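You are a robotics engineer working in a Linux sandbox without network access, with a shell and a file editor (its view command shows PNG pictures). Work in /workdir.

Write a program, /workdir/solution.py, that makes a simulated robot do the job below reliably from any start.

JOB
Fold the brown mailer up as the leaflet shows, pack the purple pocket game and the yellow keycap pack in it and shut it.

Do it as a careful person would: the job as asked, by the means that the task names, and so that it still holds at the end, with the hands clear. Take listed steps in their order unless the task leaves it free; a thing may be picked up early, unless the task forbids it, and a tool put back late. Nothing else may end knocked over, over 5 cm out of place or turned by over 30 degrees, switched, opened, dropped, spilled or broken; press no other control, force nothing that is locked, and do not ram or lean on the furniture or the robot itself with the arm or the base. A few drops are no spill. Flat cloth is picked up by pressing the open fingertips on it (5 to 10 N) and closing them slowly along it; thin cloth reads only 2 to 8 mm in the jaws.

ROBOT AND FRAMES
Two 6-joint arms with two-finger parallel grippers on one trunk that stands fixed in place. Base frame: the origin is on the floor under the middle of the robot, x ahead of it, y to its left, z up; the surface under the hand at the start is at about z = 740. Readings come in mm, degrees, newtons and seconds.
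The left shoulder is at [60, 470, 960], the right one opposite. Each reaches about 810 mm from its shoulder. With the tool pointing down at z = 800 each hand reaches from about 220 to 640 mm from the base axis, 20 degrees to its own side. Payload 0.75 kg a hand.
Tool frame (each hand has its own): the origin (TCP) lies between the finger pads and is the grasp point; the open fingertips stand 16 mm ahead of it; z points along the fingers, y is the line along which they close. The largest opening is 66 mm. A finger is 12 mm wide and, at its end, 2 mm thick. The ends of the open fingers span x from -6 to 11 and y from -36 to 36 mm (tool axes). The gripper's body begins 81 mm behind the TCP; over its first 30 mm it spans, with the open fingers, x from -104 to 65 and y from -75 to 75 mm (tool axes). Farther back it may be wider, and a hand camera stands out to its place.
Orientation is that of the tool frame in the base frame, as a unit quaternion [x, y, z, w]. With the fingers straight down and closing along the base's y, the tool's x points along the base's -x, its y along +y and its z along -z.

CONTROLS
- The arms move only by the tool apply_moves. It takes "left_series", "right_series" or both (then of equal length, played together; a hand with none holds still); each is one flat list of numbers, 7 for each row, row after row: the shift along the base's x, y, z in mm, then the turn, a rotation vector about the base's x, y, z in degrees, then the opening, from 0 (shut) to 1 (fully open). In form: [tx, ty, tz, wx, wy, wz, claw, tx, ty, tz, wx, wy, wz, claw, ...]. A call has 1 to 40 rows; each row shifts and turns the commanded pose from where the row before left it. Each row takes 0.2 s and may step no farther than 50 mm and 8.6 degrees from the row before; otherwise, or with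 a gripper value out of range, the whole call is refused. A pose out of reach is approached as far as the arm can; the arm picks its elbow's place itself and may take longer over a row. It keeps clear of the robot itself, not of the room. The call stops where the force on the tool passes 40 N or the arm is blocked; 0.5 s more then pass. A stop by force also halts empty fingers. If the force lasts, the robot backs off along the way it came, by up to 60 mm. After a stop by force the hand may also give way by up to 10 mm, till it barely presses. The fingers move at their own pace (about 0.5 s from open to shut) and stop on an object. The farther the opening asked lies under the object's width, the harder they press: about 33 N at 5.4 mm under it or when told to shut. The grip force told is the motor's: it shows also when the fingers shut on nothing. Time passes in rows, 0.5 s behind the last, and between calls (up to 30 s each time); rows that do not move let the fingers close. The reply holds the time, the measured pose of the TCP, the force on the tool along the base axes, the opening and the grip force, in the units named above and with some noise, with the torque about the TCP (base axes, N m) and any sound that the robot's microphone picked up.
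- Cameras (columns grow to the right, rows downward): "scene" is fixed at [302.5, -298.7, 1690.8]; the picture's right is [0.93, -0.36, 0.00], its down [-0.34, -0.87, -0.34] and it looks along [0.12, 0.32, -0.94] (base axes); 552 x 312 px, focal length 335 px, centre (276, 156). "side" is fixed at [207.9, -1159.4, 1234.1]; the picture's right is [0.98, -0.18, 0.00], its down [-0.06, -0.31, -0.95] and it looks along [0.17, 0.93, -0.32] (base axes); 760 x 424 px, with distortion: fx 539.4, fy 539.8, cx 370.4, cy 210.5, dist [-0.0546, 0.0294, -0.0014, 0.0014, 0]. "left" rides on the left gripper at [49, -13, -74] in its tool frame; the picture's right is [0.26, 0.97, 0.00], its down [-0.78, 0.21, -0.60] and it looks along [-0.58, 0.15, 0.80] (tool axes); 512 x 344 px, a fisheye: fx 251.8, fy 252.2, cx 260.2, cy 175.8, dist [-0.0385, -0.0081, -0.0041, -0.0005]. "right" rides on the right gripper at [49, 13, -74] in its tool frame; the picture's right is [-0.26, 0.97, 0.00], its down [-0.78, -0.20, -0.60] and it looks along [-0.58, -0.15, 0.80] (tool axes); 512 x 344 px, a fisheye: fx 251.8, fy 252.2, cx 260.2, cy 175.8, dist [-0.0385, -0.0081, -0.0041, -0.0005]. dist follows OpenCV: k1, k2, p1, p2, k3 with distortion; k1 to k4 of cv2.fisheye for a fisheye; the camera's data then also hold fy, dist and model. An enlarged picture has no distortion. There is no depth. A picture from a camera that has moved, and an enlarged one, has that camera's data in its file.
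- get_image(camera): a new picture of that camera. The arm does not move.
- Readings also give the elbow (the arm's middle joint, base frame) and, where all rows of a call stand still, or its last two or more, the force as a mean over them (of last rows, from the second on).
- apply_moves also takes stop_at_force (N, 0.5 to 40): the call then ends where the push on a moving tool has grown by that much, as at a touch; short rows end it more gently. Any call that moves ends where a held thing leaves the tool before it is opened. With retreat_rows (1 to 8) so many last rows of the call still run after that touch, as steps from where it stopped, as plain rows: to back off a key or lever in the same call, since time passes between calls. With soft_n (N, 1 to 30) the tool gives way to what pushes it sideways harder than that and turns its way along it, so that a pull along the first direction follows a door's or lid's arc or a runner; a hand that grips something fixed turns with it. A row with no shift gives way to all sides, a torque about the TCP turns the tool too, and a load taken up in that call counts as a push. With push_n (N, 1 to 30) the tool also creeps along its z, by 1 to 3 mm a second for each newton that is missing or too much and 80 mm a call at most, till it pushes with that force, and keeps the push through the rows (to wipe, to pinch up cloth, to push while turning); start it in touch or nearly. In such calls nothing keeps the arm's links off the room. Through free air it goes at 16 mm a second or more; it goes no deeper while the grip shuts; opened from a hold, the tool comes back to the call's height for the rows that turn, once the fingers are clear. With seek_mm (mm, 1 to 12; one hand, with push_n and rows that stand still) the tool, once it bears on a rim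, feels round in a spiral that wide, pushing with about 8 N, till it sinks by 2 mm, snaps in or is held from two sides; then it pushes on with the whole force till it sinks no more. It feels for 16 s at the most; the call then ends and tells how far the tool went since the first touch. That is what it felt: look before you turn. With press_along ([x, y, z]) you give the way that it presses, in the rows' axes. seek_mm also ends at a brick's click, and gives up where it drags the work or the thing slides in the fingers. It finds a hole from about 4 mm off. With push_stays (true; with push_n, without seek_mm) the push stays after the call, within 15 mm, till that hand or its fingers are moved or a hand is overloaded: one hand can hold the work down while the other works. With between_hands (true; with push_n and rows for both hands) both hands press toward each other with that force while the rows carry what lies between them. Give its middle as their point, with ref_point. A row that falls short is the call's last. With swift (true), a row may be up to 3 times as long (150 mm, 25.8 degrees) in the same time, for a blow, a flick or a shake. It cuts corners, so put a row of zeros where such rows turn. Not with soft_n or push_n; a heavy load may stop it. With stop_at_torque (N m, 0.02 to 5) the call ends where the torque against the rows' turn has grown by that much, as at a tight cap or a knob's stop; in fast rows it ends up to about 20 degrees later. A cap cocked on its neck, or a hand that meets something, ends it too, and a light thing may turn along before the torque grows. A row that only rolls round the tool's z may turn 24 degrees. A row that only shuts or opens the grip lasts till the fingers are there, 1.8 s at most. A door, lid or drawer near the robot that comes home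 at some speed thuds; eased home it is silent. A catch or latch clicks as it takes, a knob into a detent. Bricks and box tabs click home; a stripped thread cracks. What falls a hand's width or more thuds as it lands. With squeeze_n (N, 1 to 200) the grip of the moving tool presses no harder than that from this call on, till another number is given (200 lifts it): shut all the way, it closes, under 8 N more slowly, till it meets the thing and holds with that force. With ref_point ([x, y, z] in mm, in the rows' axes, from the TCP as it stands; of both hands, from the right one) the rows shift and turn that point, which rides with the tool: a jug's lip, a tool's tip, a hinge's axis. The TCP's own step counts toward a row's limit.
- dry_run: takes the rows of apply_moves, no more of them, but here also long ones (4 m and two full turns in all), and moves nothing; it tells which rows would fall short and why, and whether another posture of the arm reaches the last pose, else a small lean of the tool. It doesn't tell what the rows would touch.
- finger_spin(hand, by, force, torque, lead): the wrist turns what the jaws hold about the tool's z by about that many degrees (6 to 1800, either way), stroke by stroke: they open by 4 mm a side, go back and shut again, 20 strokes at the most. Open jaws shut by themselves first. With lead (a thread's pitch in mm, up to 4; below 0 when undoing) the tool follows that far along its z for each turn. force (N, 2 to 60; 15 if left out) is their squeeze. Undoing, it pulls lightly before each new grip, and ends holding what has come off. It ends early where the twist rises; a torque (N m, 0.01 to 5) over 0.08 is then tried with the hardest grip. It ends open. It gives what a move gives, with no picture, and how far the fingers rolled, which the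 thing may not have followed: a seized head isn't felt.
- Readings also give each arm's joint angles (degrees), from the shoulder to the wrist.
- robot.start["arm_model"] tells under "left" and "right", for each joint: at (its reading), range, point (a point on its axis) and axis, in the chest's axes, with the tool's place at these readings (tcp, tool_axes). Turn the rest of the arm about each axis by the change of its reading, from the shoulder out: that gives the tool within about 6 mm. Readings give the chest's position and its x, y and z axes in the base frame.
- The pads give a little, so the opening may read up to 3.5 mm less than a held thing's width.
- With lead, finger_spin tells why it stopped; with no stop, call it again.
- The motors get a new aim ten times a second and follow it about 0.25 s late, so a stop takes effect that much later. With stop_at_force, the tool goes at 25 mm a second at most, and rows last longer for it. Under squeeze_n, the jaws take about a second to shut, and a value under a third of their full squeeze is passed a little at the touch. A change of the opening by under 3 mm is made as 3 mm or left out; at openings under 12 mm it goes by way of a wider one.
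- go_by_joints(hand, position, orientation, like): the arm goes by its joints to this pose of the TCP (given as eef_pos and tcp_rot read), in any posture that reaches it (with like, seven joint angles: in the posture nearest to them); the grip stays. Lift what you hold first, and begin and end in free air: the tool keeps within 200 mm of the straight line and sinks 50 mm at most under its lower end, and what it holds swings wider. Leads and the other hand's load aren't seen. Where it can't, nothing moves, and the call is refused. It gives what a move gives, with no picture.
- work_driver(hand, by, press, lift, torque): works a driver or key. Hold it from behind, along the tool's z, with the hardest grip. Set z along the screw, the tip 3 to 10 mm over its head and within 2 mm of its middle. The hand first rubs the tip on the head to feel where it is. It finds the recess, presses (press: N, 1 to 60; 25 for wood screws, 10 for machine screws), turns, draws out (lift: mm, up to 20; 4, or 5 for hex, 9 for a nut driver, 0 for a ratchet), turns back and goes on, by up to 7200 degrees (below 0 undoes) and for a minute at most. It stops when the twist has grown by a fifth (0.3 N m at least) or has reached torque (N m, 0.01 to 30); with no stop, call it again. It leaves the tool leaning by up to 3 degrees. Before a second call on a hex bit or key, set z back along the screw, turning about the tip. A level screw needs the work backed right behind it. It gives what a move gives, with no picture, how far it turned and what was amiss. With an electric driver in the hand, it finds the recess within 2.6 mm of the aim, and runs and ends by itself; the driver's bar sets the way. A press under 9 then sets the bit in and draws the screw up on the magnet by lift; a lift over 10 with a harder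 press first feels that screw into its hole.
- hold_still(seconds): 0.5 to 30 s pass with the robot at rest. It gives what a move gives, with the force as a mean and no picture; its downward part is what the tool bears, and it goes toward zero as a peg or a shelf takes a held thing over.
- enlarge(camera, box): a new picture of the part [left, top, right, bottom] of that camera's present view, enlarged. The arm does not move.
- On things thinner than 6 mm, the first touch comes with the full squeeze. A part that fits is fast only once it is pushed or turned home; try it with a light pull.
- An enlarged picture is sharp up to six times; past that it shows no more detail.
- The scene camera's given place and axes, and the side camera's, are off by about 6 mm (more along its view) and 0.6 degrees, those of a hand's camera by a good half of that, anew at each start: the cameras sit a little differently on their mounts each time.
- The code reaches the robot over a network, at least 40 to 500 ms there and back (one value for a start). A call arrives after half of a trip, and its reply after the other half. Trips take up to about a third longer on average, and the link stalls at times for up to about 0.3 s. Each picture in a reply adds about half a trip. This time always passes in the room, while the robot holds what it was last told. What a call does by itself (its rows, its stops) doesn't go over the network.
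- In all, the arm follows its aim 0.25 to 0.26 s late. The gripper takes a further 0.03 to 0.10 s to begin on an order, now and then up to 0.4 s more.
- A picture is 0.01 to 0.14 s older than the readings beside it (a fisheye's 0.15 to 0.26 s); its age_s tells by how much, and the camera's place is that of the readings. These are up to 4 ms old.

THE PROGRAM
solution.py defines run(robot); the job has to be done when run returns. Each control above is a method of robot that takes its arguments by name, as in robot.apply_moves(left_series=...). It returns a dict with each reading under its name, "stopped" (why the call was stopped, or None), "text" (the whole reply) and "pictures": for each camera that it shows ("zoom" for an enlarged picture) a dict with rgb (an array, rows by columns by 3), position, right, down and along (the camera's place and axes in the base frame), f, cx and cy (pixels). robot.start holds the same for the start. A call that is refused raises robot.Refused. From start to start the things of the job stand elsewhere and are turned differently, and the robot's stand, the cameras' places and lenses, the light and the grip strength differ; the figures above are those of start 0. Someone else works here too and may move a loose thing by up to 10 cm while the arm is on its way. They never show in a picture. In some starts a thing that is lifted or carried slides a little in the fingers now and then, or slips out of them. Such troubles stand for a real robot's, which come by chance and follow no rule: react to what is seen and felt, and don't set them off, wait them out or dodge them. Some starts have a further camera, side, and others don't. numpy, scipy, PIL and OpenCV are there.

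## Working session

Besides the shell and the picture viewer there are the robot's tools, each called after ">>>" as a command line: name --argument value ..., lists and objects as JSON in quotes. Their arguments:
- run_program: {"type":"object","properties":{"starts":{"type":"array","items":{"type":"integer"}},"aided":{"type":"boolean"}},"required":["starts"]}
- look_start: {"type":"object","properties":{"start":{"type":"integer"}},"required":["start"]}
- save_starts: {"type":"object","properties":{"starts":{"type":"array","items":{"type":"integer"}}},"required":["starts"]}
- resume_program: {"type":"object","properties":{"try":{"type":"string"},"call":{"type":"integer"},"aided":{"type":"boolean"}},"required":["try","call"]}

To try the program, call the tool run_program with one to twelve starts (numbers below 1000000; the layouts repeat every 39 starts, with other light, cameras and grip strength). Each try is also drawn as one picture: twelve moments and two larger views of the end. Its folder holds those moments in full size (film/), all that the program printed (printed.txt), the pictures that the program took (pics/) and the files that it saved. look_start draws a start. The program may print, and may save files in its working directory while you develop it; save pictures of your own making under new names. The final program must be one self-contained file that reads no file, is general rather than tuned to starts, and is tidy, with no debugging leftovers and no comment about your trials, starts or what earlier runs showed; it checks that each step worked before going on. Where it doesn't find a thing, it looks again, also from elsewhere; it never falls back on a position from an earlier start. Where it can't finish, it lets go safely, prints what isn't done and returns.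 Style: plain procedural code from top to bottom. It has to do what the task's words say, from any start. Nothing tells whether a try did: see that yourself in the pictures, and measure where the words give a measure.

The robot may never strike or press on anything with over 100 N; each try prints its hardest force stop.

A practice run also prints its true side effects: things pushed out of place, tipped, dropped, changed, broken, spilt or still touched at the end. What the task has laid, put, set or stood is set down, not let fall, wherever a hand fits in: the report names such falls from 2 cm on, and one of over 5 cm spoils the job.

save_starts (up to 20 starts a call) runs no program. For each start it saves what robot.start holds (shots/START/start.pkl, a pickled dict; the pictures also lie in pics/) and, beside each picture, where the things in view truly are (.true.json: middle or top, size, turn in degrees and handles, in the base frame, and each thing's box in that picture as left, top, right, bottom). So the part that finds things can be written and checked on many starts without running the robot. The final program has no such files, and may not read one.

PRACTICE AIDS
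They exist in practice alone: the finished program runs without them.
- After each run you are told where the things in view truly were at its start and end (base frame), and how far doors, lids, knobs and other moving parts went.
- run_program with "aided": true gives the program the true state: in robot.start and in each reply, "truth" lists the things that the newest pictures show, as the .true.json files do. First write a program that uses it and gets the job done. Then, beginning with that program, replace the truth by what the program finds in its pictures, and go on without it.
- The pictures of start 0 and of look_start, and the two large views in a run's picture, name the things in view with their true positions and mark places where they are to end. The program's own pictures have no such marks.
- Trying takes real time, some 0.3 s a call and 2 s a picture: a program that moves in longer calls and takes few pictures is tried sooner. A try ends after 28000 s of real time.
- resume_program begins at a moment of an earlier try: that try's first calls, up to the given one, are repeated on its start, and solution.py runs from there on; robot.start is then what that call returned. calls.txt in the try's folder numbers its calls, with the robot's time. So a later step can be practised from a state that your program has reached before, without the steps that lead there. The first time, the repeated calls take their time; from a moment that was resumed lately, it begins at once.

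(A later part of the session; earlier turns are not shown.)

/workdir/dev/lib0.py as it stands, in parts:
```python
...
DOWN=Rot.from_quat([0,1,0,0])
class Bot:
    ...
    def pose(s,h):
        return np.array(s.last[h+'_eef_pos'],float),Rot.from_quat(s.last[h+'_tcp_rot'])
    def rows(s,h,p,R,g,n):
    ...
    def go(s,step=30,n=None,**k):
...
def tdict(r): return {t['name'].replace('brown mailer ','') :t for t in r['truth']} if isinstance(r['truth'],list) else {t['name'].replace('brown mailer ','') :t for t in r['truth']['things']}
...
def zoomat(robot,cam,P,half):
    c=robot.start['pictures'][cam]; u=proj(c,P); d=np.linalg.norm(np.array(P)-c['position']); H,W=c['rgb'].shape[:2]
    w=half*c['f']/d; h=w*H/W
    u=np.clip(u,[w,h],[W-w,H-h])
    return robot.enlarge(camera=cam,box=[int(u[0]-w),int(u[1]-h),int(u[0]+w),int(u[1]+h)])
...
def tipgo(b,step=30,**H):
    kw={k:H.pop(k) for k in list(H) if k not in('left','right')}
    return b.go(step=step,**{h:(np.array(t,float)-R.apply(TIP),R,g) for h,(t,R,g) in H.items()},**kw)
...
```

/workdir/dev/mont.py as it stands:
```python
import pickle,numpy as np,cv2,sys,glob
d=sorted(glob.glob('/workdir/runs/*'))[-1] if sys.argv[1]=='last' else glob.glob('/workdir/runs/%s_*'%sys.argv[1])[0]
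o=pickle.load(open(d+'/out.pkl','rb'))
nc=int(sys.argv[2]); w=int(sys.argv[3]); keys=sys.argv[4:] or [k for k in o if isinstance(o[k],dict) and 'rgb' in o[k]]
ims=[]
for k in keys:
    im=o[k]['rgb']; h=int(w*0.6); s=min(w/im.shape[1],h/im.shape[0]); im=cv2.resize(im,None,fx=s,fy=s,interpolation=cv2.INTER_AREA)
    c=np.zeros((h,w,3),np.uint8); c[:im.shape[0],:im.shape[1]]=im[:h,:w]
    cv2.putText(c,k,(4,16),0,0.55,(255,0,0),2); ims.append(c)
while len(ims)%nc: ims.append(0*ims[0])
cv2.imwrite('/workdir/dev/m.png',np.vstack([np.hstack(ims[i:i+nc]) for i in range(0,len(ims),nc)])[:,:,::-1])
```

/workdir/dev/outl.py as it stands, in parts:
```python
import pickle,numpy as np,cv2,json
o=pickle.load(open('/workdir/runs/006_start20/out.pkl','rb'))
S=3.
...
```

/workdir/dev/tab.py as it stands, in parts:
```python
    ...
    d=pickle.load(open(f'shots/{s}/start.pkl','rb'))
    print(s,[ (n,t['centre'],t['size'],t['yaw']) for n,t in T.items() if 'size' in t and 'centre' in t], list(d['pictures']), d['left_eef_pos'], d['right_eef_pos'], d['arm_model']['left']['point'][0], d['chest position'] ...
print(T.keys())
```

View /workdir/dev/m.png

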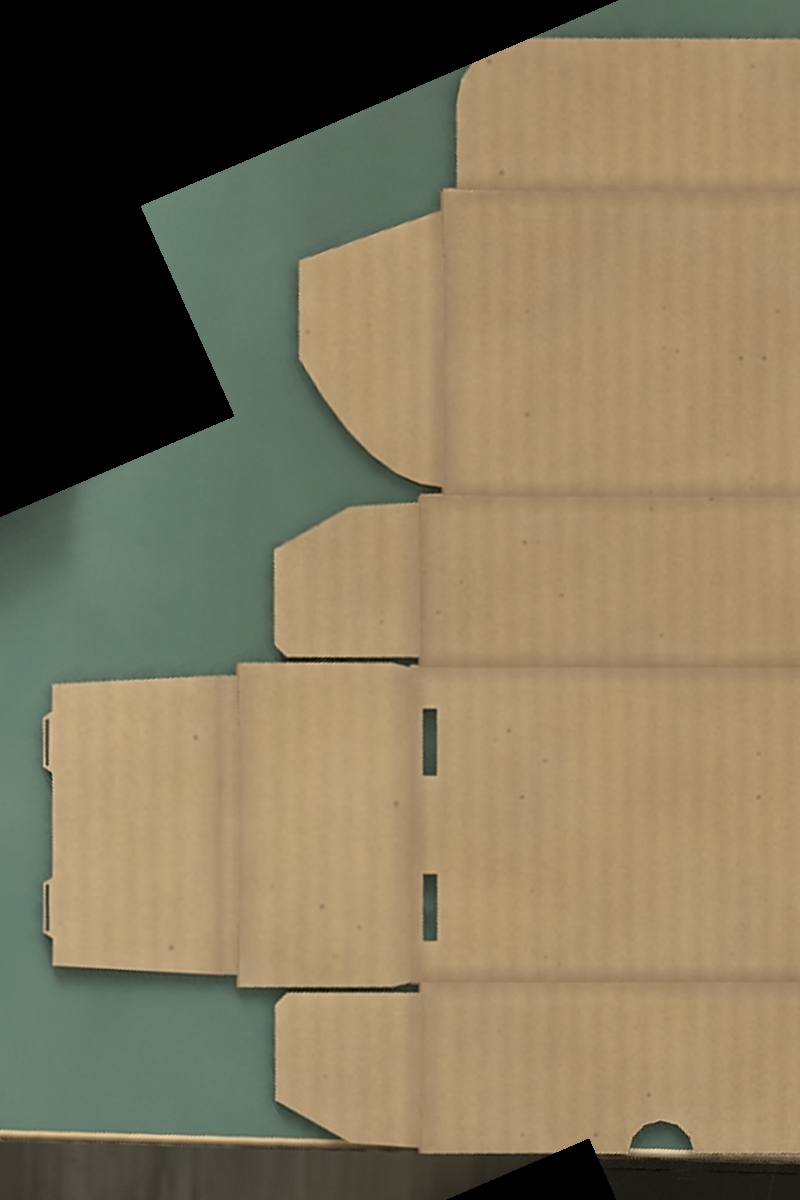

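```bash
cd /workdir
cat > dev/p1_model.py <<'E'
import numpy as np
import cv2
from scipy.spatial.transform import Rotation as Rot

TABLE = 740.0
CARD = 3.0
HANDS = ("left", "right")
SIDE = {"left": 1, "right": -1}


# ---------------------------------------------------------------- geometry

def rx(degrees):
    return Rot.from_euler("x", degrees, degrees=True).as_matrix()


def ry(degrees):
    return Rot.from_euler("y", degrees, degrees=True).as_matrix()


def rz(degrees):
    return Rot.from_euler("z", degrees, degrees=True).as_matrix()


def turn(vector):
    """Rotation matrix of a rotation vector in degrees."""
    return cv2.Rodrigues(np.radians(np.asarray(vector, float)))[0]


def turn_vector(matrix):
    return np.degrees(Rot.from_matrix(matrix).as_rotvec())


def frame(position=(0, 0, 0), rotation=np.eye(3)):
    pose = np.eye(4)
    pose[:3, :3] = rotation
    pose[:3, 3] = position
    return pose


def hinge(point, axis, degrees):
    rotation = turn(np.asarray(axis, float) * degrees)
    return frame(point - rotation @ point, rotation)


def carry(pose, points):
    return np.asarray(points, float) @ pose[:3, :3].T + pose[:3, 3]


def inverse(pose):
    return frame(-pose[:3, :3].T @ pose[:3, 3], pose[:3, :3].T)


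def on_table(place):
    """Frame of a thing that lies on the table at (x, y, yaw)."""
    return frame((place[0], place[1], TABLE), rz(place[2]))


# ---------------------------------------------------------------- the mailer's die-cut
# Mailer frame: u runs from the front wall to the lid, v to the left, z up from the table.

def make_panels():
    """Name -> (parent, point on the crease, axis of folding, outline in the flat blank)."""
    def both(half):
        return half + [(u, -v) for u, v in half[::-1]]

    def fore_aft(half):
        return half + [(-u, v) for u, v in half[::-1]]

    listed = [
        ("base", None, (0, 0), (1, 0), both([(52.5, 83.2), (-52.5, 83.2)])),
        ("front", "base", (-52.5, 0), (-1, 0),
         both([(-52.5, 80), (-109.5, 80), (-109.5, 10.5), (-103.5, 8.5), (-99.5, 3)])),
        ("back", "base", (52.5, 0), (1, 0), both([(109.5, 80), (52.5, 80)])),
        ("lid", "back", (109.5, 0), (1, 0), both([(211.2, 72.5), (109.5, 72.5)])),
        ("flap", "lid", (211.2, 0), (1, 0),
         both([(261.7, 45), (260, 53.3), (254.3, 61.7), (247.5, 65.8), (241, 67.2), (211.2, 67.2)])),
    ]
    ear = [(107, 80), (105.6, 103.2), (91.5, 127.7), (60, 127.7), (55.3, 123.3), (55.3, 80)]
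    for hand, s in SIDE.items():
        for name, parent, crease, outline in (
            ("front ear", "front", 80, [(-u, v) for u, v in ear]),
            ("back ear", "back", 80, ear),
            ("outer", "base", 83.2, fore_aft([(52.5, 83.2), (54, 89), (54, 140.3)])),
            ("top", hand + " outer", 140.3, fore_aft([(49.7, 140.3), (49.4, 147.1)])),
            ("inner", hand + " top", 147.1,
             fore_aft([(49.4, 147.1), (46.4, 201.7), (38.3, 201.7), (35.5, 204.5), (19.5, 204.5), (16.5, 201.7)])),
            ("wing", "lid", 72.3,
             [(204.5, 72.3), (187.7, 119.5), (155.6, 119.5), (143, 112.4), (131.6, 104), (122.3, 94.8),
              (115.7, 85.3), (112, 76), (111.7, 72.3)]),
        ):
            listed.append((hand + " " + name, parent, (0, s * crease), (0, s), [(u, s * v) for u, v in outline]))
    return {name: (parent, np.array([*point, CARD / 2]), np.cross([*away, 0], [0, 0, 1.0]), np.array(outline, float))
            for name, parent, point, away, outline in listed}


PANELS = make_panels()
SLOTS = [np.array([(u + du, v + dv) for du, dv in ((11, 2.3), (11, -2.3), (-11, -2.3), (-11, 2.3))])
         for u in (27.5, -27.5) for v in (76.6, -76.6)]


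def panel_frames(folds):
    """Where each panel lies in the mailer frame, given the creases' angles."""
    frames = {}
    for name, (parent, point, axis, _) in PANELS.items():
        frames[name] = frames[parent] @ hinge(point, axis, folds.get(name, 0.0)) if parent else np.eye(4)
    return frames


def rim_samples(outline, low, high, spacing):
    """Points along both rims of a plate, each with the direction of its edge."""
    points, tangents = [], []
    for a, b in zip(outline, np.roll(outline, -1, 0)):
        length = np.linalg.norm(b - a)
        count = int(round(length / spacing))
        for k in range(count):
            for z in (low, high):
                points.append([*(a + (b - a) * (k + 0.5) / count), z])
                tangents.append([*((b - a) / length), 0])
    return np.array(points), np.array(tangents)


RIMS = {name: rim_samples(panel[3], 0, CARD, 5.0) for name, panel in PANELS.items()}


# ---------------------------------------------------------------- cameras

def camera_frame(picture):
    axes = np.column_stack([picture["right"], picture["down"], picture["along"]])
    left, _, right = np.linalg.svd(axes)
    return frame(picture["position"], left @ right)


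def pixels(picture, local):
    """Pixels of points that are given in the camera's own frame."""
    x, y, z = np.moveaxis(np.asarray(local, float), -1, 0)
    k = picture.get("dist")
    if picture.get("model") == "fisheye":
        radius = np.hypot(x, y) + 1e-9
        angle = np.minimum(np.arctan2(radius, z), 1.45)
        t = angle ** 2
        scale = angle * (1 + t * (k[0] + t * (k[1] + t * (k[2] + t * k[3])))) / radius
        a, b = x * scale, y * scale
    else:
        z = np.maximum(z, 1.0)
        a, b = x / z, y / z
        if k is not None:
            t = np.minimum(a * a + b * b, 2.0)
            scale = 1 + t * (k[0] + t * (k[1] + t * k[4]))
            a, b = (a * scale + 2 * k[2] * a * b + k[3] * (t + 2 * a * a),
                    b * scale + k[2] * (t + 2 * b * b) + 2 * k[3] * a * b)
    return np.stack([a * picture["f"] + picture["cx"], b * picture.get("fy", picture["f"]) + picture["cy"]], -1)


def sample(image, places):
    places = np.clip(places, -9, 9999).astype(np.float32)
    return cv2.remap(image, places[..., 0], places[..., 1], cv2.INTER_LINEAR)


def tint(rgb):
    """Above zero on card, below zero on the green table, about zero on the grey robot."""
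    rgb = rgb.astype(np.float32)
    return (rgb[..., 0] - rgb[..., 1]) / (rgb.sum(-1) + 30)
E
cat > dev/e3.py <<'E'
def run(robot):
    b=Bot(robot); out={'start':robot.start,'d':[]}
    m=tdict(robot.start)['brown mailer']; Y=rz(m['yaw']+90); C=np.array(m['centre'][:2]+[740.])
    W=lambda u,v,z: C+Y.apply([u,v,z])
    b.go(left=(np.array([330,420,1000.]),DOWN,1),right=(np.array([330,-420,1000.]),DOWN,1))
    out['scene']=zoomat(robot,'scene',W(60,0,3),400)['pictures']['zoom']
    for h,s in(('left',1),('right',-1)):
        for (u,v,z,ax,ay,az) in [(60,100,150,0,0,0),(60,30,150,0,0,0),(130,60,120,0,0,0),(40,120,80,0,0,0),(40,120,80,15,0,0),(40,120,80,30,0,0),(40,120,80,50,0,0),(40,0,80,45,0,0),(40,-50,80,30,0,0),(60,80,80,0,20,0),(100,80,80,0,35,0),(40,80,100,0,-20,0),(40,80,100,20,-20,0),(40,130,100,-15,0,0),
            (40,80,100,0,0,40),(40,80,100,0,0,80),(40,80,100,0,0,-40),(40,60,100,0,0,-80),(40,60,100,30,0,-80),(100,60,100,20,20,-60),(60,100,150,0,0,0),(60,100,120,0,0,0),(60,100,150,0,0,0)]:
            tipgo(b,step=40,**{h:(W(u,s*v,z),Y*rx(-s*ax)*ry(ay)*rz(s*az)*DOWN,1)})
            b.go(**{h:(b.cmd[h][0],b.cmd[h][1],1)})
            out['d'].append((h,b.last,robot.get_image(camera=h)['pictures'][h],b.cmd[h]))
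        b.go(**{h:(np.array([330,s*420,1000.]),DOWN,1)})
    pickle.dump(out,open('out.pkl','wb'))
E
cat dev/lib0.py dev/e3.py > solution.py
```

```text
(no output)
```

>>> run_program --starts '[20,37]' --aided true

```text
start 20: the program ran to its end; ended at 121 s after 142 calls; force stops 0; side effects: none; picture: runs/007_start20/film.png
truly, at the start (base frame, mm): brown mailer middle [316.0, -14.0, 741.0], turned -88.0 degrees; purple pocket game middle [437.0, 232.0, 748.0], turned 35.0 degrees; brown mailer inside top [320.0, -14.0, 743.0], turned -88.0 degrees; yellow keycap pack middle [402.0, -379.0, 748.0], turned -41.0 degrees; brown mailer left outer wall middle [313.0, 98.0, 741.0], turned to -0.0 degrees (shut 90.0, open 0.0); brown mailer left wall top middle [312.0, 130.0, 741.0], turned to 0.0 degrees (shut 90.0, open 0.0); brown mailer left inner wall middle [311.0, 161.0, 741.0], turned to 0.0 degrees (shut 90.0, open 0.0); brown mailer left back ear middle [392.0, 91.0, 741.0], turned to 0.0 degrees (shut 90.0, open 0.0); brown mailer right inner wall middle [321.0, -189.0, 741.0], turned to 0.0 degrees (shut 90.0, open 0.0); brown mailer left front ear middle [233.0, 86.0, 741.0], turned to -0.0 degrees (shut 90.0, open 0.0); brown mailer right wall top middle [320.0, -158.0, 741.0], turned to 0.0 degrees (shut 90.0, open 0.0); brown mailer right back ear middle [399.0, -115.0, 741.0], turned to 0.0 degrees (shut 90.0, open 0.0); brown mailer back wall middle [397.0, -12.0, 741.0], turned to -0.0 degrees (shut 90.0, open 0.0); brown mailer left lid wing middle [474.0, 83.0, 741.0], turned to 0.0 degrees (shut 90.0, open 0.0); brown mailer right outer wall middle [319.0, -126.0, 741.0], turned to -0.0 degrees (shut 90.0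, open 0.0); brown mailer right lid wing middle [480.0, -102.0, 741.0], turned to 0.0 degrees (shut 90.0, open 0.0)
truly, at the end (base frame, mm): brown mailer middle [316.0, -14.0, 741.0], turned -88.0 degrees; purple pocket game middle [437.0, 232.0, 748.0], turned 35.0 degrees; brown mailer inside top [320.0, -14.0, 743.0], turned -88.0 degrees; yellow keycap pack middle [402.0, -379.0, 748.0], turned -41.0 degrees; brown mailer right inner wall middle [321.0, -189.0, 741.0], turned to 0.0 degrees (shut 90.0, open 0.0); brown mailer right wall top middle [320.0, -158.0, 741.0], turned to 0.0 degrees (shut 90.0, open 0.0); brown mailer left inner wall middle [311.0, 161.0, 741.0], turned to 0.0 degrees (shut 90.0, open 0.0); brown mailer right outer wall middle [319.0, -126.0, 741.0], turned to -0.0 degrees (shut 90.0, open 0.0); brown mailer left wall top middle [312.0, 130.0, 741.0], turned to 0.0 degrees (shut 90.0, open 0.0); brown mailer right front ear middle [239.0, -119.0, 741.0], turned to -0.0 degrees (shut 90.0, open 0.0); brown mailer right back ear middle [399.0, -115.0, 741.0], turned to 0.0 degrees (shut 90.0, open 0.0); brown mailer left outer wall middle [313.0, 98.0, 741.0], turned to -0.0 degrees (shut 90.0, open 0.0); brown mailer left back ear middle [392.0, 91.0, 741.0], turned to 0.0 degrees (shut 90.0, open 0.0); brown mailer right lid wing middle [480.0, -102.0, 741.0], turned to 0.0 degrees (shut 90.0, open 0.0); brown mailer left front ear middle [233.0, 86.0, 741.0], turned to -0.0 degrees (shut 90.0, open 0.0)
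truly, parts that move: brown mailer left outer wall turns from 90 (shut) to 0 (open) degrees: -0 at the start, -0 to -0 on the way, -0 at the end; brown mailer left wall top turns from 90 (shut) to 0 (open) degrees: 0 at the start, 0 to 0 on the way, 0 at the end; brown mailer left inner wall turns from 90 (shut) to 0 (open) degrees: 0 at the start, 0 to 0 on the way, 0 at the end; brown mailer left back ear turns from 90 (shut) to 0 (open) degrees: 0 at the start, 0 to 0 on the way, 0 at the end; brown mailer right inner wall turns from 90 (shut) to 0 (open) degrees: 0 at the start, 0 to 0 on the way, 0 at the end; brown mailer left front ear turns from 90 (shut) to 0 (open) degrees: -0 at the start, -0 to -0 on the way, -0 at the end; brown mailer right wall top turns from 90 (shut) to 0 (open) degrees: 0 at the start, 0 to 0 on the way, 0 at the end; brown mailer right back ear turns from 90 (shut) to 0 (open) degrees: 0 at the start, 0 to 0 on the way, 0 at the end

start 37: the program ran to its end; ended at 145 s after 142 calls; force stops 0; side effects: none; picture: runs/007_start37/film.png
truly, at the start (base frame, mm): brown mailer middle [336.0, 2.0, 741.0], turned -75.0 degrees; purple pocket game middle [440.0, 264.0, 748.0], turned 11.0 degrees; brown mailer inside top [340.0, 3.0, 743.0], turned -75.0 degrees; yellow keycap pack middle [402.0, -321.0, 748.0], turned -139.0 degrees; brown mailer right inner wall middle [382.0, -167.0, 741.0], turned to 0.0 degrees (shut 90.0, open 0.0); brown mailer left back ear middle [386.0, 122.0, 741.0], turned to 0.0 degrees (shut 90.0, open 0.0); brown mailer right wall top middle [373.0, -137.0, 741.0], turned to 0.0 degrees (shut 90.0, open 0.0); brown mailer left lid wing middle [467.0, 134.0, 741.0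], turned to 0.0 degrees (shut 90.0, open 0.0); brown mailer right outer wall middle [365.0, -106.0, 741.0], turned to -0.0 degrees (shut 90.0, open 0.0); brown mailer left outer wall middle [307.0, 110.0, 741.0], turned to -0.0 degrees (shut 90.0, open 0.0); brown mailer left wall top middle [298.0, 141.0, 741.0], turned to 0.0 degrees (shut 90.0, open 0.0); brown mailer left inner wall middle [290.0, 171.0, 741.0], turned to 0.0 degrees (shut 90.0, open 0.0); brown mailer right front ear middle [286.0, -118.0, 741.0], turned to -0.0 degrees (shut 90.0, open 0.0); brown mailer back wall middle [414.0, 23.0, 741.0], turned to -0.0 degrees (shut 90.0, open 0.0); brown mailer right back ear middle [440.0, -76.0, 741.0], turned to 0.0 degrees (shut 90.0, open 0.0); brown mailer lid middle [491.0, 44.0, 741.0], turned to -0.0 degrees (shut 90.0, open 0.0)
truly, at the end (base frame, mm): brown mailer middle [336.0, 2.0, 741.0], turned -75.0 degrees; purple pocket game middle [440.0, 264.0, 748.0], turned 11.0 degrees; brown mailer inside top [340.0, 3.0, 743.0], turned -75.0 degrees; yellow keycap pack middle [402.0, -321.0, 748.0], turned -139.0 degrees; brown mailer left inner wall middle [290.0, 171.0, 741.0], turned to 0.0 degrees (shut 90.0, open 0.0); brown mailer left wall top middle [298.0, 141.0, 741.0], turned to 0.0 degrees (shut 90.0, open 0.0); brown mailer right inner wall middle [382.0, -167.0, 741.0], turned to 0.0 degrees (shut 90.0, open 0.0); brown mailer left back ear middle [386.0, 122.0, 741.0], turned to 0.0 degrees (shut 90.0, open 0.0); brown mailer left outer wall middle [307.0, 110.0, 741.0], turned to -0.0 degrees (shut 90.0, open 0.0); brown mailer right wall top middle [373.0, -137.0, 741.0], turned to 0.0 degrees (shut 90.0, open 0.0); brown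 mailer right front ear middle [286.0, -118.0, 741.0], turned to -0.0 degrees (shut 90.0, open 0.0); brown mailer left lid wing middle [467.0, 134.0, 741.0], turned to 0.0 degrees (shut 90.0, open 0.0); brown mailer right outer wall middle [365.0, -106.0, 741.0], turned to -0.0 degrees (shut 90.0, open 0.0); brown mailer left front ear middle [232.0, 81.0, 741.0], turned to -0.0 degrees (shut 90.0, open 0.0)
truly, parts that move: brown mailer right inner wall turns from 90 (shut) to 0 (open) degrees: 0 at the start, 0 to 0 on the way, 0 at the end; brown mailer left back ear turns from 90 (shut) to 0 (open) degrees: 0 at the start, 0 to 0 on the way, 0 at the end; brown mailer right wall top turns from 90 (shut) to 0 (open) degrees: 0 at the start, 0 to 0 on the way, 0 at the end; brown mailer left lid wing turns from 90 (shut) to 0 (open) degrees: 0 at the start, 0 to 0 on the way, 0 at the end; brown mailer right outer wall turns from 90 (shut) to 0 (open) degrees: -0 at the start, -0 to -0 on the way, -0 at the end; brown mailer left outer wall turns from 90 (shut) to 0 (open) degrees: -0 at the start, -0 to -0 on the way, -0 at the end; brown mailer left wall top turns from 90 (shut) to 0 (open) degrees: 0 at the start, 0 to 0 on the way, 0 at the end; brown mailer left inner wall turns from 90 (shut) to 0 (open) degrees: 0 at the start, 0 to 0 on the way, 0 at the end
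```

```bash
ls /workdir/runs
```

```text
003_start10
004_start10
005_start10
006_start20
007_start20
007_start37
```

```bash
cd /workdir; cat > dev/p2_vision.py <<'E'


# ---------------------------------------------------------------- finding the mailer in pictures

def prepare(picture, camera):
    """A picture with its camera's frame and the colour channel that tells card from table."""
    rgb = cv2.GaussianBlur(picture["rgb"].astype(np.float32), (0, 0), 0.8)
    return {"picture": picture, "camera": camera, "rgb": rgb, "tint": tint(rgb)}


def silhouette(view, to_camera, folds):
    """Mask of the mailer as the camera would see it, at twice the picture's size."""
    height, width = view["tint"].shape
    mask = np.zeros((2 * height, 2 * width), np.uint8)
    for name, pose in panel_frames(folds).items():
        outline = PANELS[name][3]
        steps = np.linspace(0, 1, 6, endpoint=False)[None, :, None]
        dense = (outline[:, None] + (np.roll(outline, -1, 0) - outline)[:, None] * steps).reshape(-1, 2)
        for z in (0, CARD / 2, CARD):
            local = carry(to_camera @ pose, np.column_stack([dense, np.full(len(dense), z)]))
            corners = np.clip(pixels(view["picture"], local), -5000, 5000) * 2 + 0.5
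            cv2.fillPoly(mask, [np.round(corners * 8).astype(np.int32)], 1, shift=3)
    if all(abs(angle) < 20 for name, angle in folds.items() if "outer" in name):
        for slot in SLOTS:
            hole = np.ones_like(mask)
            for z in (0, CARD):
                local = carry(to_camera, np.column_stack([slot, np.full(4, z)]))
                corners = np.clip(pixels(view["picture"], local), -5000, 5000) * 2 + 0.5
                hole &= cv2.fillPoly(np.zeros_like(mask), [np.round(corners * 8).astype(np.int32)], 1, shift=3)
    return mask


def outline_matches(view, to_camera, folds, reach):
    """Pairs points of the model's silhouette with the card-to-table edges near them."""
    picture = view["picture"]
    height, width = view["tint"].shape
    mask = silhouette(view, to_camera, folds)
    names, points, spots, normals = [], [], [], []
    for name, pose in panel_frames(folds).items():
        rim, tangent = RIMS[name]
        local = carry(to_camera @ pose, rim)
        spot = pixels(picture, local)
        along = pixels(picture, carry(to_camera @ pose, rim + tangent)) - spot
        normal = along[:, ::-1] * [1, -1] / (np.linalg.norm(along, axis=1, keepdims=True) + 1e-9)
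        covered = [sample(mask, ((spot + normal * d) * 2 + 0.5)[None])[0] > 0 for d in (1.0, 3.0, -1.0, -3.0)]
        outward, inward = ~(covered[0] | covered[1]), ~(covered[2] | covered[3])
        normal[inward] *= -1
        keep = (outward != inward) & (local[:, 2] > 15)
        keep &= (spot > 3).all(1) & (spot < [width - 4, height - 4]).all(1)
        other = (spot.reshape(-1, 2, 2)[:, ::-1].reshape(-1, 2) - spot)
        keep &= (other * normal).sum(1) <= 0
        names += [name] * int(keep.sum())
        points.append(rim[keep]), spots.append(spot[keep]), normals.append(normal[keep])
    names, points, spots, normals = np.array(names), np.vstack(points), np.vstack(spots), np.vstack(normals)
    if not len(points):
        return names, points, spots, normals, 0
    steps = np.arange(-reach - 3, reach + 3.01, 0.5)
    line = sample(view["tint"], spots[:, None] + normals[:, None] * steps[None, :, None])
    inside, outside = line[:, :-12], line[:, 12:]
    middle, span = view.get("levels", (0.0, 0.16))
    clear = np.minimum(inside - middle, middle - outside) > 0.22 * span
    half = (inside + outside) / 2
    before, after = line[:, 6:-6] - half, line[:, 7:-5] - half
    crossing = clear & (before >= 0) & (after < 0)
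    offsets = steps[6:-6] + 0.5 * before / np.where(crossing, before - after, 1)
    best = np.where(crossing, np.abs(offsets), np.inf).argmin(1)
    rows = np.arange(len(best))
    found = crossing[rows, best]
    targets = spots + normals * offsets[rows, best][:, None]
    return names[found], points[found], targets[found], normals[found], len(found)


def learn_levels(view, to_camera, folds):
    """Tint halfway between card and table in this picture, and the step between them."""
    mask = silhouette(view, to_camera, folds)[::2, ::2]
    near = cv2.dilate(mask, np.ones((41, 41), np.uint8)) > 0
    values = view["tint"][near & (view["rgb"].sum(-1) > 150)]
    if len(values) > 200:
        low, high = np.percentile(values, [8, 88])
        view["levels"] = ((low + high) / 2, max(high - low, 0.09))


def fit_outline(views, pose_of, folds_of, guess, spread, reaches):
    """Least squares of the silhouettes in all views; pose_of(x, k) takes the mailer into camera k."""
    guess, spread = np.array(guess, float), np.array(spread, float)
    x = guess.copy()
    for k, view in enumerate(views):
        learn_levels(view, pose_of(x, k), folds_of(x))
    for reach in reaches:
        matches = [outline_matches(view, pose_of(x, k), folds_of(x), reach) for k, view in enumerate(views)]

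        def misses(y):
            frames = panel_frames(folds_of(y))
            parts = [np.zeros(0)]
            for k, (names, points, targets, normals, _) in enumerate(matches):
                local, to_camera = np.zeros_like(points), pose_of(y, k)
                for name in set(names):
                    local[names == name] = carry(to_camera @ frames[name], points[names == name])
                parts.append(((pixels(views[k]["picture"], local) - targets) * normals).sum(1))
            return np.concatenate(parts)

        miss = misses(x)
        slope = np.column_stack([(misses(x + step) - miss) / 0.02 for step in 0.02 * np.eye(len(x))])
        move, scale = np.zeros(len(x)), max(0.8, reach / 4)
        for _ in range(6):
            weight = 1 / (1 + ((miss + slope @ move) / scale) ** 2) ** 2 / (2 * scale) ** 2
            normal = slope.T @ (slope * weight[:, None]) + np.diag(spread ** -2)
            move = -np.linalg.solve(normal, slope.T @ (weight * miss) + (x - guess) / spread ** 2)
        x = x + move
    close = np.abs(misses(x)) < 1.2
    names = np.concatenate([m[0] for m in matches]).astype(str)
    return {"x": x, "error": np.sqrt(np.diag(np.linalg.inv(normal))), "information": normal,
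            "hits": int(close.sum()), "tried": sum(m[4] for m in matches), "names": names[close],
            "rms": float(np.sqrt(np.mean(misses(x)[close] ** 2))) if close.any() else 9.0}


def top_view(view, centre, half, cell, height):
    """The picture laid out on a level plane: rows along x, columns along y."""
    steps = np.arange(-half, half + cell / 2, cell)
    xs, ys = np.meshgrid(centre[0] + steps, centre[1] + steps, indexing="ij")
    local = carry(inverse(view["camera"]), np.stack([xs, ys, np.full_like(xs, height)], -1))
    spots = pixels(view["picture"], local)
    spots[local[..., 2] < 0.3 * np.linalg.norm(local, axis=-1)] = -9
    return sample(view["rgb"], spots)


def search_blank(view, centre, slack, yaws):
    """Best (x, y, yaw) of the flat blank by its colour, and how much of it was seen (0 to 1)."""
    cell, size = 4.0, 70
    top = top_view(view, centre, slack + size * cell, cell, TABLE + CARD)
    shade = tint(top)
    bright = top.sum(-1) > 120
    middle = np.mean(np.percentile(shade[bright], [15, 92])) if bright.sum() > 100 else 0.0
    votes = (np.clip((shade - middle) / 0.04, -1, 1) * bright).astype(np.float32)
    best = (-np.inf, None)
    for yaw in yaws:
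        shape = np.zeros((2 * size + 1,) * 2, np.uint8)
        for panel in PANELS.values():
            corners = (panel[3] @ rz(yaw)[:2, :2].T / cell + size)[:, ::-1]
            cv2.fillPoly(shape, [np.round(corners * 8).astype(np.int32)], 1, shift=3)
        stencil = 2.0 * shape - cv2.dilate(shape, np.ones((11, 11), np.uint8))
        scores = cv2.matchTemplate(votes, stencil.astype(np.float32), cv2.TM_CCORR) / np.abs(stencil).sum()
        row, column = np.unravel_index(scores.argmax(), scores.shape)
        if scores[row, column] > best[0]:
            place = (centre[0] - slack + row * cell, centre[1] - slack + column * cell, yaw)
            best = (float(scores[row, column]), np.array(place, float))
    return best[1], best[0]
E
cat > dev/cal1.py <<'E'
import sys,pickle,glob,time
exec(open('/workdir/dev/p1_model.py').read()+open('/workdir/dev/p2_vision.py').read())
def trueplace(r):
    T={t['name']:t for t in (r['truth'] if isinstance(r['truth'],list) else r['truth']['things'])}
    A=[];B=[]
    piv={'left outer wall':(0,112),'left inner wall':(0,175.1),'left wall top':(0,143.9),'left back ear':(79.6,102.9),'left front ear':(-79.6,102.9),'left lid wing':(161,92.8),'back wall':(81.1,0),'front wall':(-80.6,0),'lid':(160.5,0)}
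    for k in list(piv):
        if 'left' in k: piv[k.replace('left','right')]=(piv[k][0],-piv[k][1])
    for k,p in piv.items():
        if 'brown mailer '+k in T: A.append(p);B.append(T['brown mailer '+k]['centre'][:2])
    A.append((0,0));B.append(T['brown mailer']['centre'][:2])
    A=np.array(A,float);B=np.array(B);a=A-A.mean(0);b=B-B.mean(0)
    y=np.degrees(np.arctan2((a[:,0]*b[:,1]-a[:,1]*b[:,0]).sum(),(a*b).sum()))
    return np.r_[B.mean(0)-rz(y)[:2,:2]@A.mean(0),y]
def draw(view,to_camera,folds):
    m=silhouette(view,to_camera,folds); im=cv2.resize(view['picture']['rgb'],None,fx=2,fy=2)
    im[cv2.morphologyEx(m,cv2.MORPH_GRADIENT,np.ones((2,2),np.uint8))>0]=(255,0,0); return im
if __name__=='__main__':
  for d in sys.argv[1:]:
    o=pickle.load(open(d+'/out.pkl','rb')); tp=trueplace(o['start']); M=on_table(tp); print(tp)
    v=prepare(o['scene'],camera_frame(o['scene'])); print(search_blank(v,(310,0),200,range(-45,46,5)))
    res=[];ims=[]
    for h,l,pic,cmd in o['d']:
        t=time.time()
        v=prepare(pic,camera_frame(pic))
        pl,sc=search_blank(v,tp[:2],40,tp[2]+np.arange(-8,9,4))
        cam0=M@inverse(on_table(pl))@v['camera']
        po=lambda x,k: inverse(cam0@frame(x[:3],turn(x[3:])))@M
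        f=fit_outline([v],po,lambda x:{},np.zeros(6),[20,20,20,5,5,5],(20,14,10,6,4,3,3))
        cam=cam0@frame(f['x'][:3],turn(f['x'][3:]))
        tool=frame(l[h+'_eef_pos'],Rot.from_quat(l[h+'_tcp_rot']).as_matrix())
        true=cam@inverse(v['camera'])@tool
        tipe=carry(true,[0,0,16])-carry(tool,[0,0,16])
        print(h[0],np.round(l[h+'_joint angles']).astype(int)[[0,1,3,4,5,6]],'hit',f['hits'],f['tried'],'%.2f'%f['rms'],'sd %.1f'%np.linalg.norm(f['error'][:3]),'tip',tipe.round(1),'rot',turn_vector(true[:3,:3]@tool[:3,:3].T).round(1))
        res.append((h,l,v['camera'],cam,f,cmd)); ims.append(cv2.resize(draw(v,inverse(cam)@M,{}),None,fx=.35,fy=.35,interpolation=cv2.INTER_AREA))
    pickle.dump((o['start']['arm_model'],res),open(d+'/cal.pkl','wb'))
    cv2.imwrite('/workdir/dev/m.png',np.vstack([np.hstack(ims[i:i+4]) for i in range(0,12,4)])[:,:,::-1])
E
time python3 dev/cal1.py runs/007_start20
```

```text
[315.9625361  -14.15085006   1.67448011]
(array([322.,  -8.,   0.]), 0.8885989547753059)
l [51 29 76  0 74 52] hit 150 210 0.33 sd 2.9 tip [-3.2 -0.3  3.5] rot [ 1.9  1.3 -2.3]
l [55 43 53  0 84 57] hit 183 221 0.36 sd 2.1 tip [-2.3  3.3  2.1] rot [ 1.4  1.2 -2.6]
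l [48 49 48  0 84 50] hit 140 173 0.34 sd 2.1 tip [-3.1 -0.1  3. ] rot [ 2.   1.5 -2.2]
l [51 32 90  0 60 53] hit 110 198 0.27 sd 2.0 tip [-2.1  0.4  4.2] rot [ 1.7  1.6 -2.2]
l [ 47  25 102  14  43  40] hit 158 230 0.32 sd 1.3 tip [-2.7  1.6  1.3] rot [ 0.9  0.9 -3. ]
l [ 42  23 113  44  32   8] hit 167 225 0.26 sd 1.1 tip [-3.7 -1.1  1.8] rot [-0.1  0.6 -3.4]
l [ 35  23 122  93  38 -43] hit 200 219 0.30 sd 1.1 tip [-2.  -3.9  5.7] rot [-1.5 -1.  -2.9]
l [ 48  33  99  72  28 -10] hit 140 183 0.24 sd 2.5 tip [-4.8  0.2  3.5] rot [-0.8 -0.3 -3.5]
l [55 42 75 25 40 42] hit 132 182 0.27 sd 2.3 tip [-3.5  5.1  0.8] rot [ 0.6  0.3 -3.3]
l [46 48 58 15 87 45] hit 146 245 0.38 sd 1.6 tip [-1.5  1.   4.9] rot [ 0.7  1.4 -2.9]
l [ 41  68  19  23 113  48] hit 186 247 0.34 sd 1.4 tip [-2.5  3.8  5.2] rot [ 0.3  1.2 -3. ]
l [ 64  29  94 -28  52  81] hit 140 199 0.24 sd 2.1 tip [-0.2  2.1  1.5] rot [ 2.8  0.8 -1.2]
l [ 60  21 110 -30  25  90] hit 176 208 0.36 sd 1.4 tip [ 1.9  4.9 -1.3] rot [ 2.4 -0.2 -1.8]
l [ 56  33  82 -11  76  61] hit 87 173 0.23 sd 3.4 tip [-2.  -0.8  4.8] rot [ 2.1  1.8 -1.7]
l [ 56  33  80  -4  67 100] hit 114 191 0.44 sd 2.2 tip [0.5 0.6 2.3] rot [ 1.5  1.3 -2.2]
l [ 56  35  77  -4  71 139] hit 119 165 0.37 sd 2.9 tip [ 1.5 -0.6  3.2] rot [ 1.7  1.  -2.3]
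l [55 33 84  0 62 17] hit 161 259 0.30 sd 1.8 tip [-2.6  2.8  3. ] rot [ 2.1  1.2 -2.2]
l [ 55  34  78   3  65 -24] hit 158 256 0.33 sd 2.4 tip [-1.4  5.3  2.9] rot [ 1.9  1.  -2.4]
l [ 47  26 104  42  34 -63] hit 151 238 0.28 sd 2.0 tip [-3.9  3.   0.7] rot [ 0.7  0.3 -3. ]
l [ 39  43  68  32  72 -33] hit 145 230 0.35 sd 1.9 tip [-2.5  4.2  3.7] rot [ 0.5  0.6 -3.2]
l [52 29 81 -2 70 55] hit 146 214 0.31 sd 2.7 tip [-2.5 -0.4  3.5] rot [ 2.2  1.4 -2.1]
l [53 29 83 -3 66 56] hit 146 213 0.33 sd 2.5 tip [-2.6 -0.1  3.4] rot [ 2.2  1.4 -2.1]
l [53 29 81 -3 70 56] hit 145 216 0.32 sd 2.8 tip [-2.5 -0.3  3.3] rot [ 2.2  1.4 -2.1]
r [48 27 81  0 71 46] hit 156 213 0.36 sd 2.6 tip [-6.2  3.8  4.4] rot [ 0.7  2.5 -2.6]
r [53 38 62  0 80 51] hit 179 222 0.35 sd 2.1 tip [-5.9  0.6  3.3] rot [ 1.   2.7 -2. ]
r [46 46 53  0 80 44] hit 148 175 0.36 sd 2.0 tip [-6.   2.9  4.1] rot [ 0.7  2.5 -2.2]
r [48 30 94  0 58 47] hit 129 192 0.38 sd 1.6 tip [-4.9  1.1  3.5] rot [ 1.1  2.2 -3.2]
r [ 43  24 104  16  44  31] hit 162 221 0.37 sd 1.3 tip [-1.8  1.   5.5] rot [ 1.4  2.3 -3.3]
r [ 37  22 114  45  36   1] hit 168 217 0.31 sd 1.2 tip [2.1 0.7 8.3] rot [ 2.   2.1 -3.3]
r [ 30  24 121  84  43 -42] hit 189 213 0.30 sd 1.2 tip [ 8.5 -1.9 11.4] rot [ 2.6  1.2 -3.7]
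r [ 45  31 103  72  32 -16] hit 139 191 0.26 sd 2.5 tip [ 5.4 -3.2 10.6] rot [ 2.4  2.3 -3.1]
r [53 38 82 29 39 33] hit 152 194 0.30 sd 2.1 tip [ 0.5 -3.8  7.8] rot [ 1.6  2.9 -2.7]
r [44 46 63 13 85 40] hit 163 237 0.36 sd 1.3 tip [-3.4  3.6  8.1] rot [ 1.2  2.4 -2.1]
r [ 39  70  21  21 114  42] hit 165 237 0.33 sd 1.2 tip [-1.3  0.5 10.5] rot [ 1.6  2.2 -0.8]
r [ 61  26 100 -27  47  76] hit 150 195 0.42 sd 1.6 tip [-3.7 -4.8 -1.7] rot [ 0.6  2.2 -3.9]
r [ 56  19 114 -21  20  75] hit 170 193 0.38 sd 1.4 tip [ 0.5 -5.8  0.1] rot [ 0.6  2.1 -4.1]
r [ 54  30  87 -12  73  56] hit 74 158 0.28 sd 3.9 tip [-7.6  1.8  1.9] rot [ 0.7  2.4 -3.1]
r [54 31 85 -4 65 93] hit 107 193 0.39 sd 2.3 tip [-2.4  1.9  2.8] rot [ 0.7  2.8 -3.2]
r [ 53  32  83  -3  68 132] hit 125 166 0.39 sd 2.7 tip [-0.2  2.   2.6] rot [ 0.5  2.7 -2.7]
r [52 31 88  0 61 10] hit 161 259 0.30 sd 1.7 tip [-6.8 -1.1  4.4] rot [ 0.9  2.5 -3.3]
r [ 53  32  82   2  64 -30] hit 157 251 0.29 sd 2.0 tip [-5.8 -4.9  4.6] rot [ 1.3  2.8 -2.9]
r [ 44  25 106  43  37 -71] hit 155 233 0.27 sd 1.5 tip [ 0.7 -4.9  6.4] rot [ 2.2  2.6 -3.2]
r [ 37  44  66  30  76 -37] hit 153 221 0.30 sd 2.0 tip [-1.4 -3.2 11.3] rot [ 2.1  2.5 -2.2]
r [49 28 83 -2 69 48] hit 149 216 0.32 sd 2.5 tip [-6.6  3.8  4.4] rot [ 0.5  2.5 -2.9]
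r [50 28 86 -2 65 48] hit 152 213 0.34 sd 2.3 tip [-6.2  3.2  4.4] rot [ 0.6  2.5 -3. ]
r [50 28 84 -2 69 48] hit 149 217 0.35 sd 2.5 tip [-6.7  3.4  4.1] rot [ 0.6  2.5 -2.9]
real	0m5.086s
user	0m4.904s
sys	0m0.215s
```

View /workdir/dev/m.png

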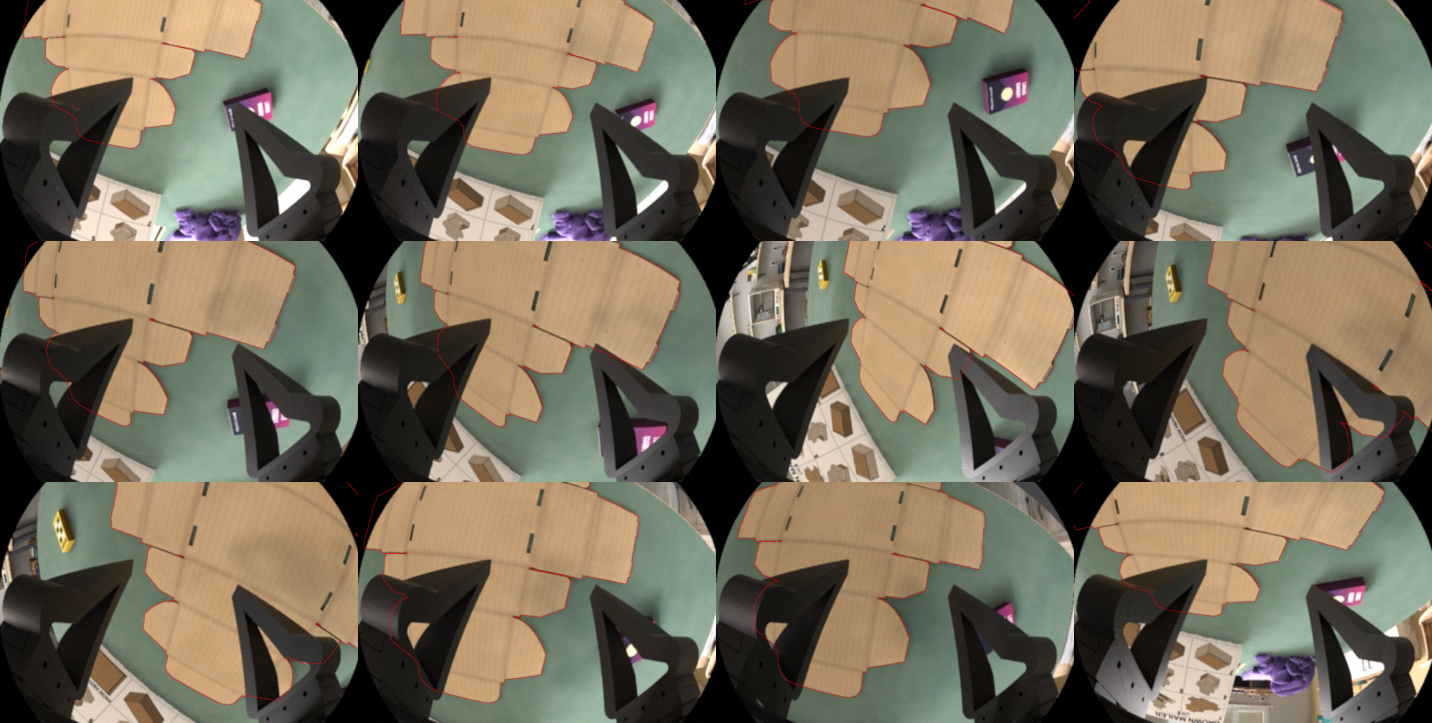

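```bash
cd /workdir; python3 dev/cal1.py runs/007_start37 | awk '{print $0}' | head -2; cat > dev/cal2.py <<'E'
import sys,pickle
exec(open('/workdir/dev/p1_model.py').read())
from scipy.optimize import least_squares
J=[0,1,3,4,5,6]
def fk(m,q):
    T=frame((0,0,960.)); ax=[]
    for j in J:
        a=np.array(m['axis'][j]); a=a/np.linalg.norm(a); p=np.array(m['point'][j])
        ax.append((carry(T,p),T[:3,:3]@a))
        T=T@hinge(p,a,q[j]-m['at'][j])
    A=np.array(m['tool_axes']).T; u,_,v=np.linalg.svd(A)
    return T@frame(m['tcp'],u@v),ax
def grav(T,ax):
    # gravity torques with rough masses
    ms=[(1,0.8,(ax[1][0]+ax[2][0])/2),(2,0.5,(ax[2][0]*1.2+ax[4][0]*.8)/2),(3,0.4,ax[4][0]*0.7+ax[2][0]*.3),(5,0.6,carry(T,[-12,0,-125]))]
    return np.array([sum(np.cross(c-ax[j][0],[0,0,-9.81e-3*mm])@ax[j][1] for k,mm,c in ms if k>=j) for j in range(6)])
for d in sys.argv[1:]:
    am,res=pickle.load(open(d+'/cal.pkl','rb'))
    for h in HANDS:
        D=[r for r in res if r[0]==h]; E=[];rows=[]
        for _,l,camr,camt,f,cmd in D:
            T,ax=fk(am[h],l[h+'_joint angles']); tool=frame(l[h+'_eef_pos'],Rot.from_quat(l[h+'_tcp_rot']).as_matrix())
            E.append(np.r_[T[:3,3]-tool[:3,3],turn_vector(T[:3,:3]@tool[:3,:3].T)])
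            rows.append((tool,ax,grav(T,ax),camr,camt,np.linalg.cholesky(f['information']).T))
        print(d,h,'fk err',np.abs(E).max(0).round(2))
        def pred(x,r):
            tool,ax,g,camr,camt,L=r
            dq=x[:6]+x[12:18]*g+x[18:24]*np.tanh(g/0.03)
            T=np.eye(4)
            for (p,a),t in zip(ax,dq): T=T@hinge(p,a,t)
            return frame(x[24:27],turn(x[27:30]))@T@camr@frame(x[6:9],turn(x[9:12]))
        def res_(x,sp):
            o=[]
            for r in rows:
                e=inverse(r[4])@pred(x,r); o.append(r[5]@np.r_[e[:3,3],turn_vector(e[:3,:3])])
            return np.r_[np.concatenate(o)*2,x/sp]
        for name,sp in(('off',[3]*6+[3]*3+[.5]*3+[1e-4]*18),('off+sag',[3]*6+[3]*3+[.5]*3+[1]*6+[1e-4]*12),('off+sag+play',[3]*6+[3]*3+[.5]*3+[1]*12+[1e-4]*6),('all',[3]*6+[3]*3+[.5]*3+[1]*12+[3]*3+[.3]*3)):
            s=least_squares(res_,np.zeros(30),args=(np.array(sp),),x_scale=np.array(sp))
            te=[]
            for r in rows:
                tp=carry(inverse(r[3])@r[0],[0,0,16]); te.append(carry(pred(s.x,r),tp)-carry(r[4],tp))
            print(' ',name,'cost %.0f'%s.cost,'tip rms',np.sqrt(np.mean(np.square(te),0)).round(2),'dq',s.x[:6].round(1),'mount',s.x[6:12].round(1),'sag',s.x[12:18].round(2),'play',s.x[18:24].round(2),s.x[24:].round(1) if name=='all' else '')
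E
python3 dev/cal2.py runs/007_start20 runs/007_start37
```

```text
[335.9194679    2.04550189  15.16664207]
(array([346.,  -4.,  15.]), 0.932336620264711)
runs/007_start20 left fk err [0.64 0.6  0.87 0.1  0.21 0.13]
  off cost 543 tip rms [0.53 1.55 0.97] dq [-0.2  0.8 -1.1 -0.2  2.  -2.3] mount [-1.2  1.3 -4.5  0.4 -0.   0.3] sag [ 0. -0. -0. -0. -0.  0.] play [ 0.  0. -0. -0.  0.  0.] 
  off+sag cost 386 tip rms [0.59 1.44 0.72] dq [-0.2  1.4 -1.3 -0.1  2.1 -2.2] mount [-1.1  1.5 -5.4  0.4 -0.1  0.4] sag [ 0.   -0.05 -0.02 -0.56 -0.3   1.7 ] play [ 0.  0. -0.  0.  0.  0.] 
  off+sag+play cost 371 tip rms [0.57 1.43 0.73] dq [-0.2  1.2 -1.1 -0.1  2.2 -2.3] mount [-1.2  1.4 -5.4  0.4 -0.1  0.4] sag [-0.   -0.05 -0.02 -1.07 -0.26  1.54] play [-0.    0.13 -0.13  0.07 -0.    0.04] 
  all cost 265 tip rms [0.46 1.38 0.77] dq [-0.5  2.  -1.1  0.   2.  -2.2] mount [-1.1  0.5 -4.6  0.3  0.   0.2] sag [-0.   -0.07 -0.    0.22 -0.5   1.01] play [-0.    0.22 -0.13  0.01  0.05  0.01] [ 6.5 -4.5  4.9 -0.4 -0.5 -0.6]
runs/007_start20 right fk err [0.48 0.69 0.66 0.14 0.1  0.2 ]
  off cost 269 tip rms [0.56 1.28 0.55] dq [-1.3  0.3 -0.4  3.3  1.2  0.3] mount [ 2.2 -1.9 -5.8 -0.4  0.1 -0.1] sag [-0.  0.  0. -0. -0.  0.] play [-0.  0. -0. -0. -0.  0.] 
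  off+sag cost 240 tip rms [0.53 1.27 0.61] dq [-1.3  0.2 -0.4  3.3  1.2  0.3] mount [ 2.3 -1.8 -5.9 -0.4  0.  -0.1] sag [ 0.    0.02  0.03 -0.2  -0.11  0.1 ] play [ 0.  0. -0.  0. -0. -0.] 
  off+sag+play cost 235 tip rms [0.51 1.26 0.61] dq [-1.3  0.1 -0.4  3.3  1.2  0.3] mount [ 2.4 -1.9 -5.8 -0.4  0.  -0.1] sag [ 0.    0.02  0.03 -0.49  0.02  0.37] play [ 0.    0.01 -0.04  0.04 -0.01  0.  ] 
  all cost 156 tip rms [0.4  1.27 0.63] dq [-1.3  0.4 -0.4  3.4  1.2  0.5] mount [ 2.9 -1.9 -5.6 -0.4 -0.1 -0.1] sag [-0.    0.01  0.01 -0.15 -0.14  0.5 ] play [ 0.    0.04 -0.04  0.02  0.01  0.03] [ 3.5  1.6  0.4  0.3 -0.3  0.3]
runs/007_start37 left fk err [0.64 0.51 0.85 0.17 0.11 0.15]
  off cost 319 tip rms [0.34 1.21 0.74] dq [ 0.8  0.5 -0.4 -2.2  0.   2.8] mount [-0.6 -0.4 -0.5 -0.4 -0.3  0. ] sag [ 0. -0. -0. -0.  0. -0.] play [-0.  0. -0.  0.  0. -0.] 
  off+sag cost 262 tip rms [0.35 1.19 0.63] dq [ 0.8  0.9 -0.7 -2.2  0.   3. ] mount [-0.3 -0.2 -0.6 -0.4 -0.4  0.1] sag [-0.   -0.05  0.1  -0.31  0.05 -1.01] play [ 0.  0. -0.  0.  0. -0.] 
  off+sag+play cost 248 tip rms [0.32 1.17 0.63] dq [ 0.8  0.8 -0.6 -2.2  0.   3. ] mount [-0.3 -0.2 -0.7 -0.4 -0.4  0.1] sag [-0.   -0.04  0.08 -0.71 -0.13  0.49] play [ 0.    0.09 -0.07  0.05  0.03 -0.08] 
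  all cost 130 tip rms [0.23 0.93 0.53] dq [ 0.4  0.8 -0.4 -2.1  0.   2.7] mount [-0.1  0.5 -0.5 -0.2 -0.4 -0.1] sag [-0.   -0.03  0.08  0.13 -0.13  0.24] play [-0.    0.09 -0.04 -0.    0.02 -0.  ] [ 3.9 -2.3 -0.4 -0.  -0.4 -0.3]
runs/007_start37 right fk err [0.76 0.73 0.52 0.13 0.12 0.1 ]
  off cost 621 tip rms [0.8  1.17 0.77] dq [ 0.5  0.7 -0.5 -1.9  0.7  0. ] mount [-0.   2.9  8.   0.2 -0.2  0.2] sag [ 0. -0. -0. -0.  0.  0.] play [ 0.  0. -0. -0.  0.  0.] 
  off+sag cost 427 tip rms [0.76 1.27 0.53] dq [ 0.5  1.3 -0.7 -1.9  0.8  0.1] mount [-0.2  3.1  7.1  0.2 -0.2  0.1] sag [ 0.   -0.05 -0.02 -0.46 -0.16  0.15] play [-0.  0. -0.  0.  0. -0.] 
  off+sag+play cost 404 tip rms [0.74 1.25 0.54] dq [ 0.5  1.1 -0.6 -1.9  0.8  0.3] mount [-0.2  3.   7.2  0.2 -0.1  0. ] sag [-0.   -0.05 -0.03 -0.95 -0.13  0.44] play [-0.    0.12 -0.07  0.08  0.   -0.01] 
  all cost 328 tip rms [0.61 1.2  0.53] dq [ 0.2  2.2 -0.9 -1.8  0.7  0.3] mount [-0.2  2.5  8.2  0.2 -0.1  0.1] sag [-0.   -0.09  0.01 -0.11 -0.28 -0.16] play [-0.    0.24 -0.09  0.04  0.05  0.01] [ 5.2  4.7  5.7  0.4 -0.5  0.5]
```

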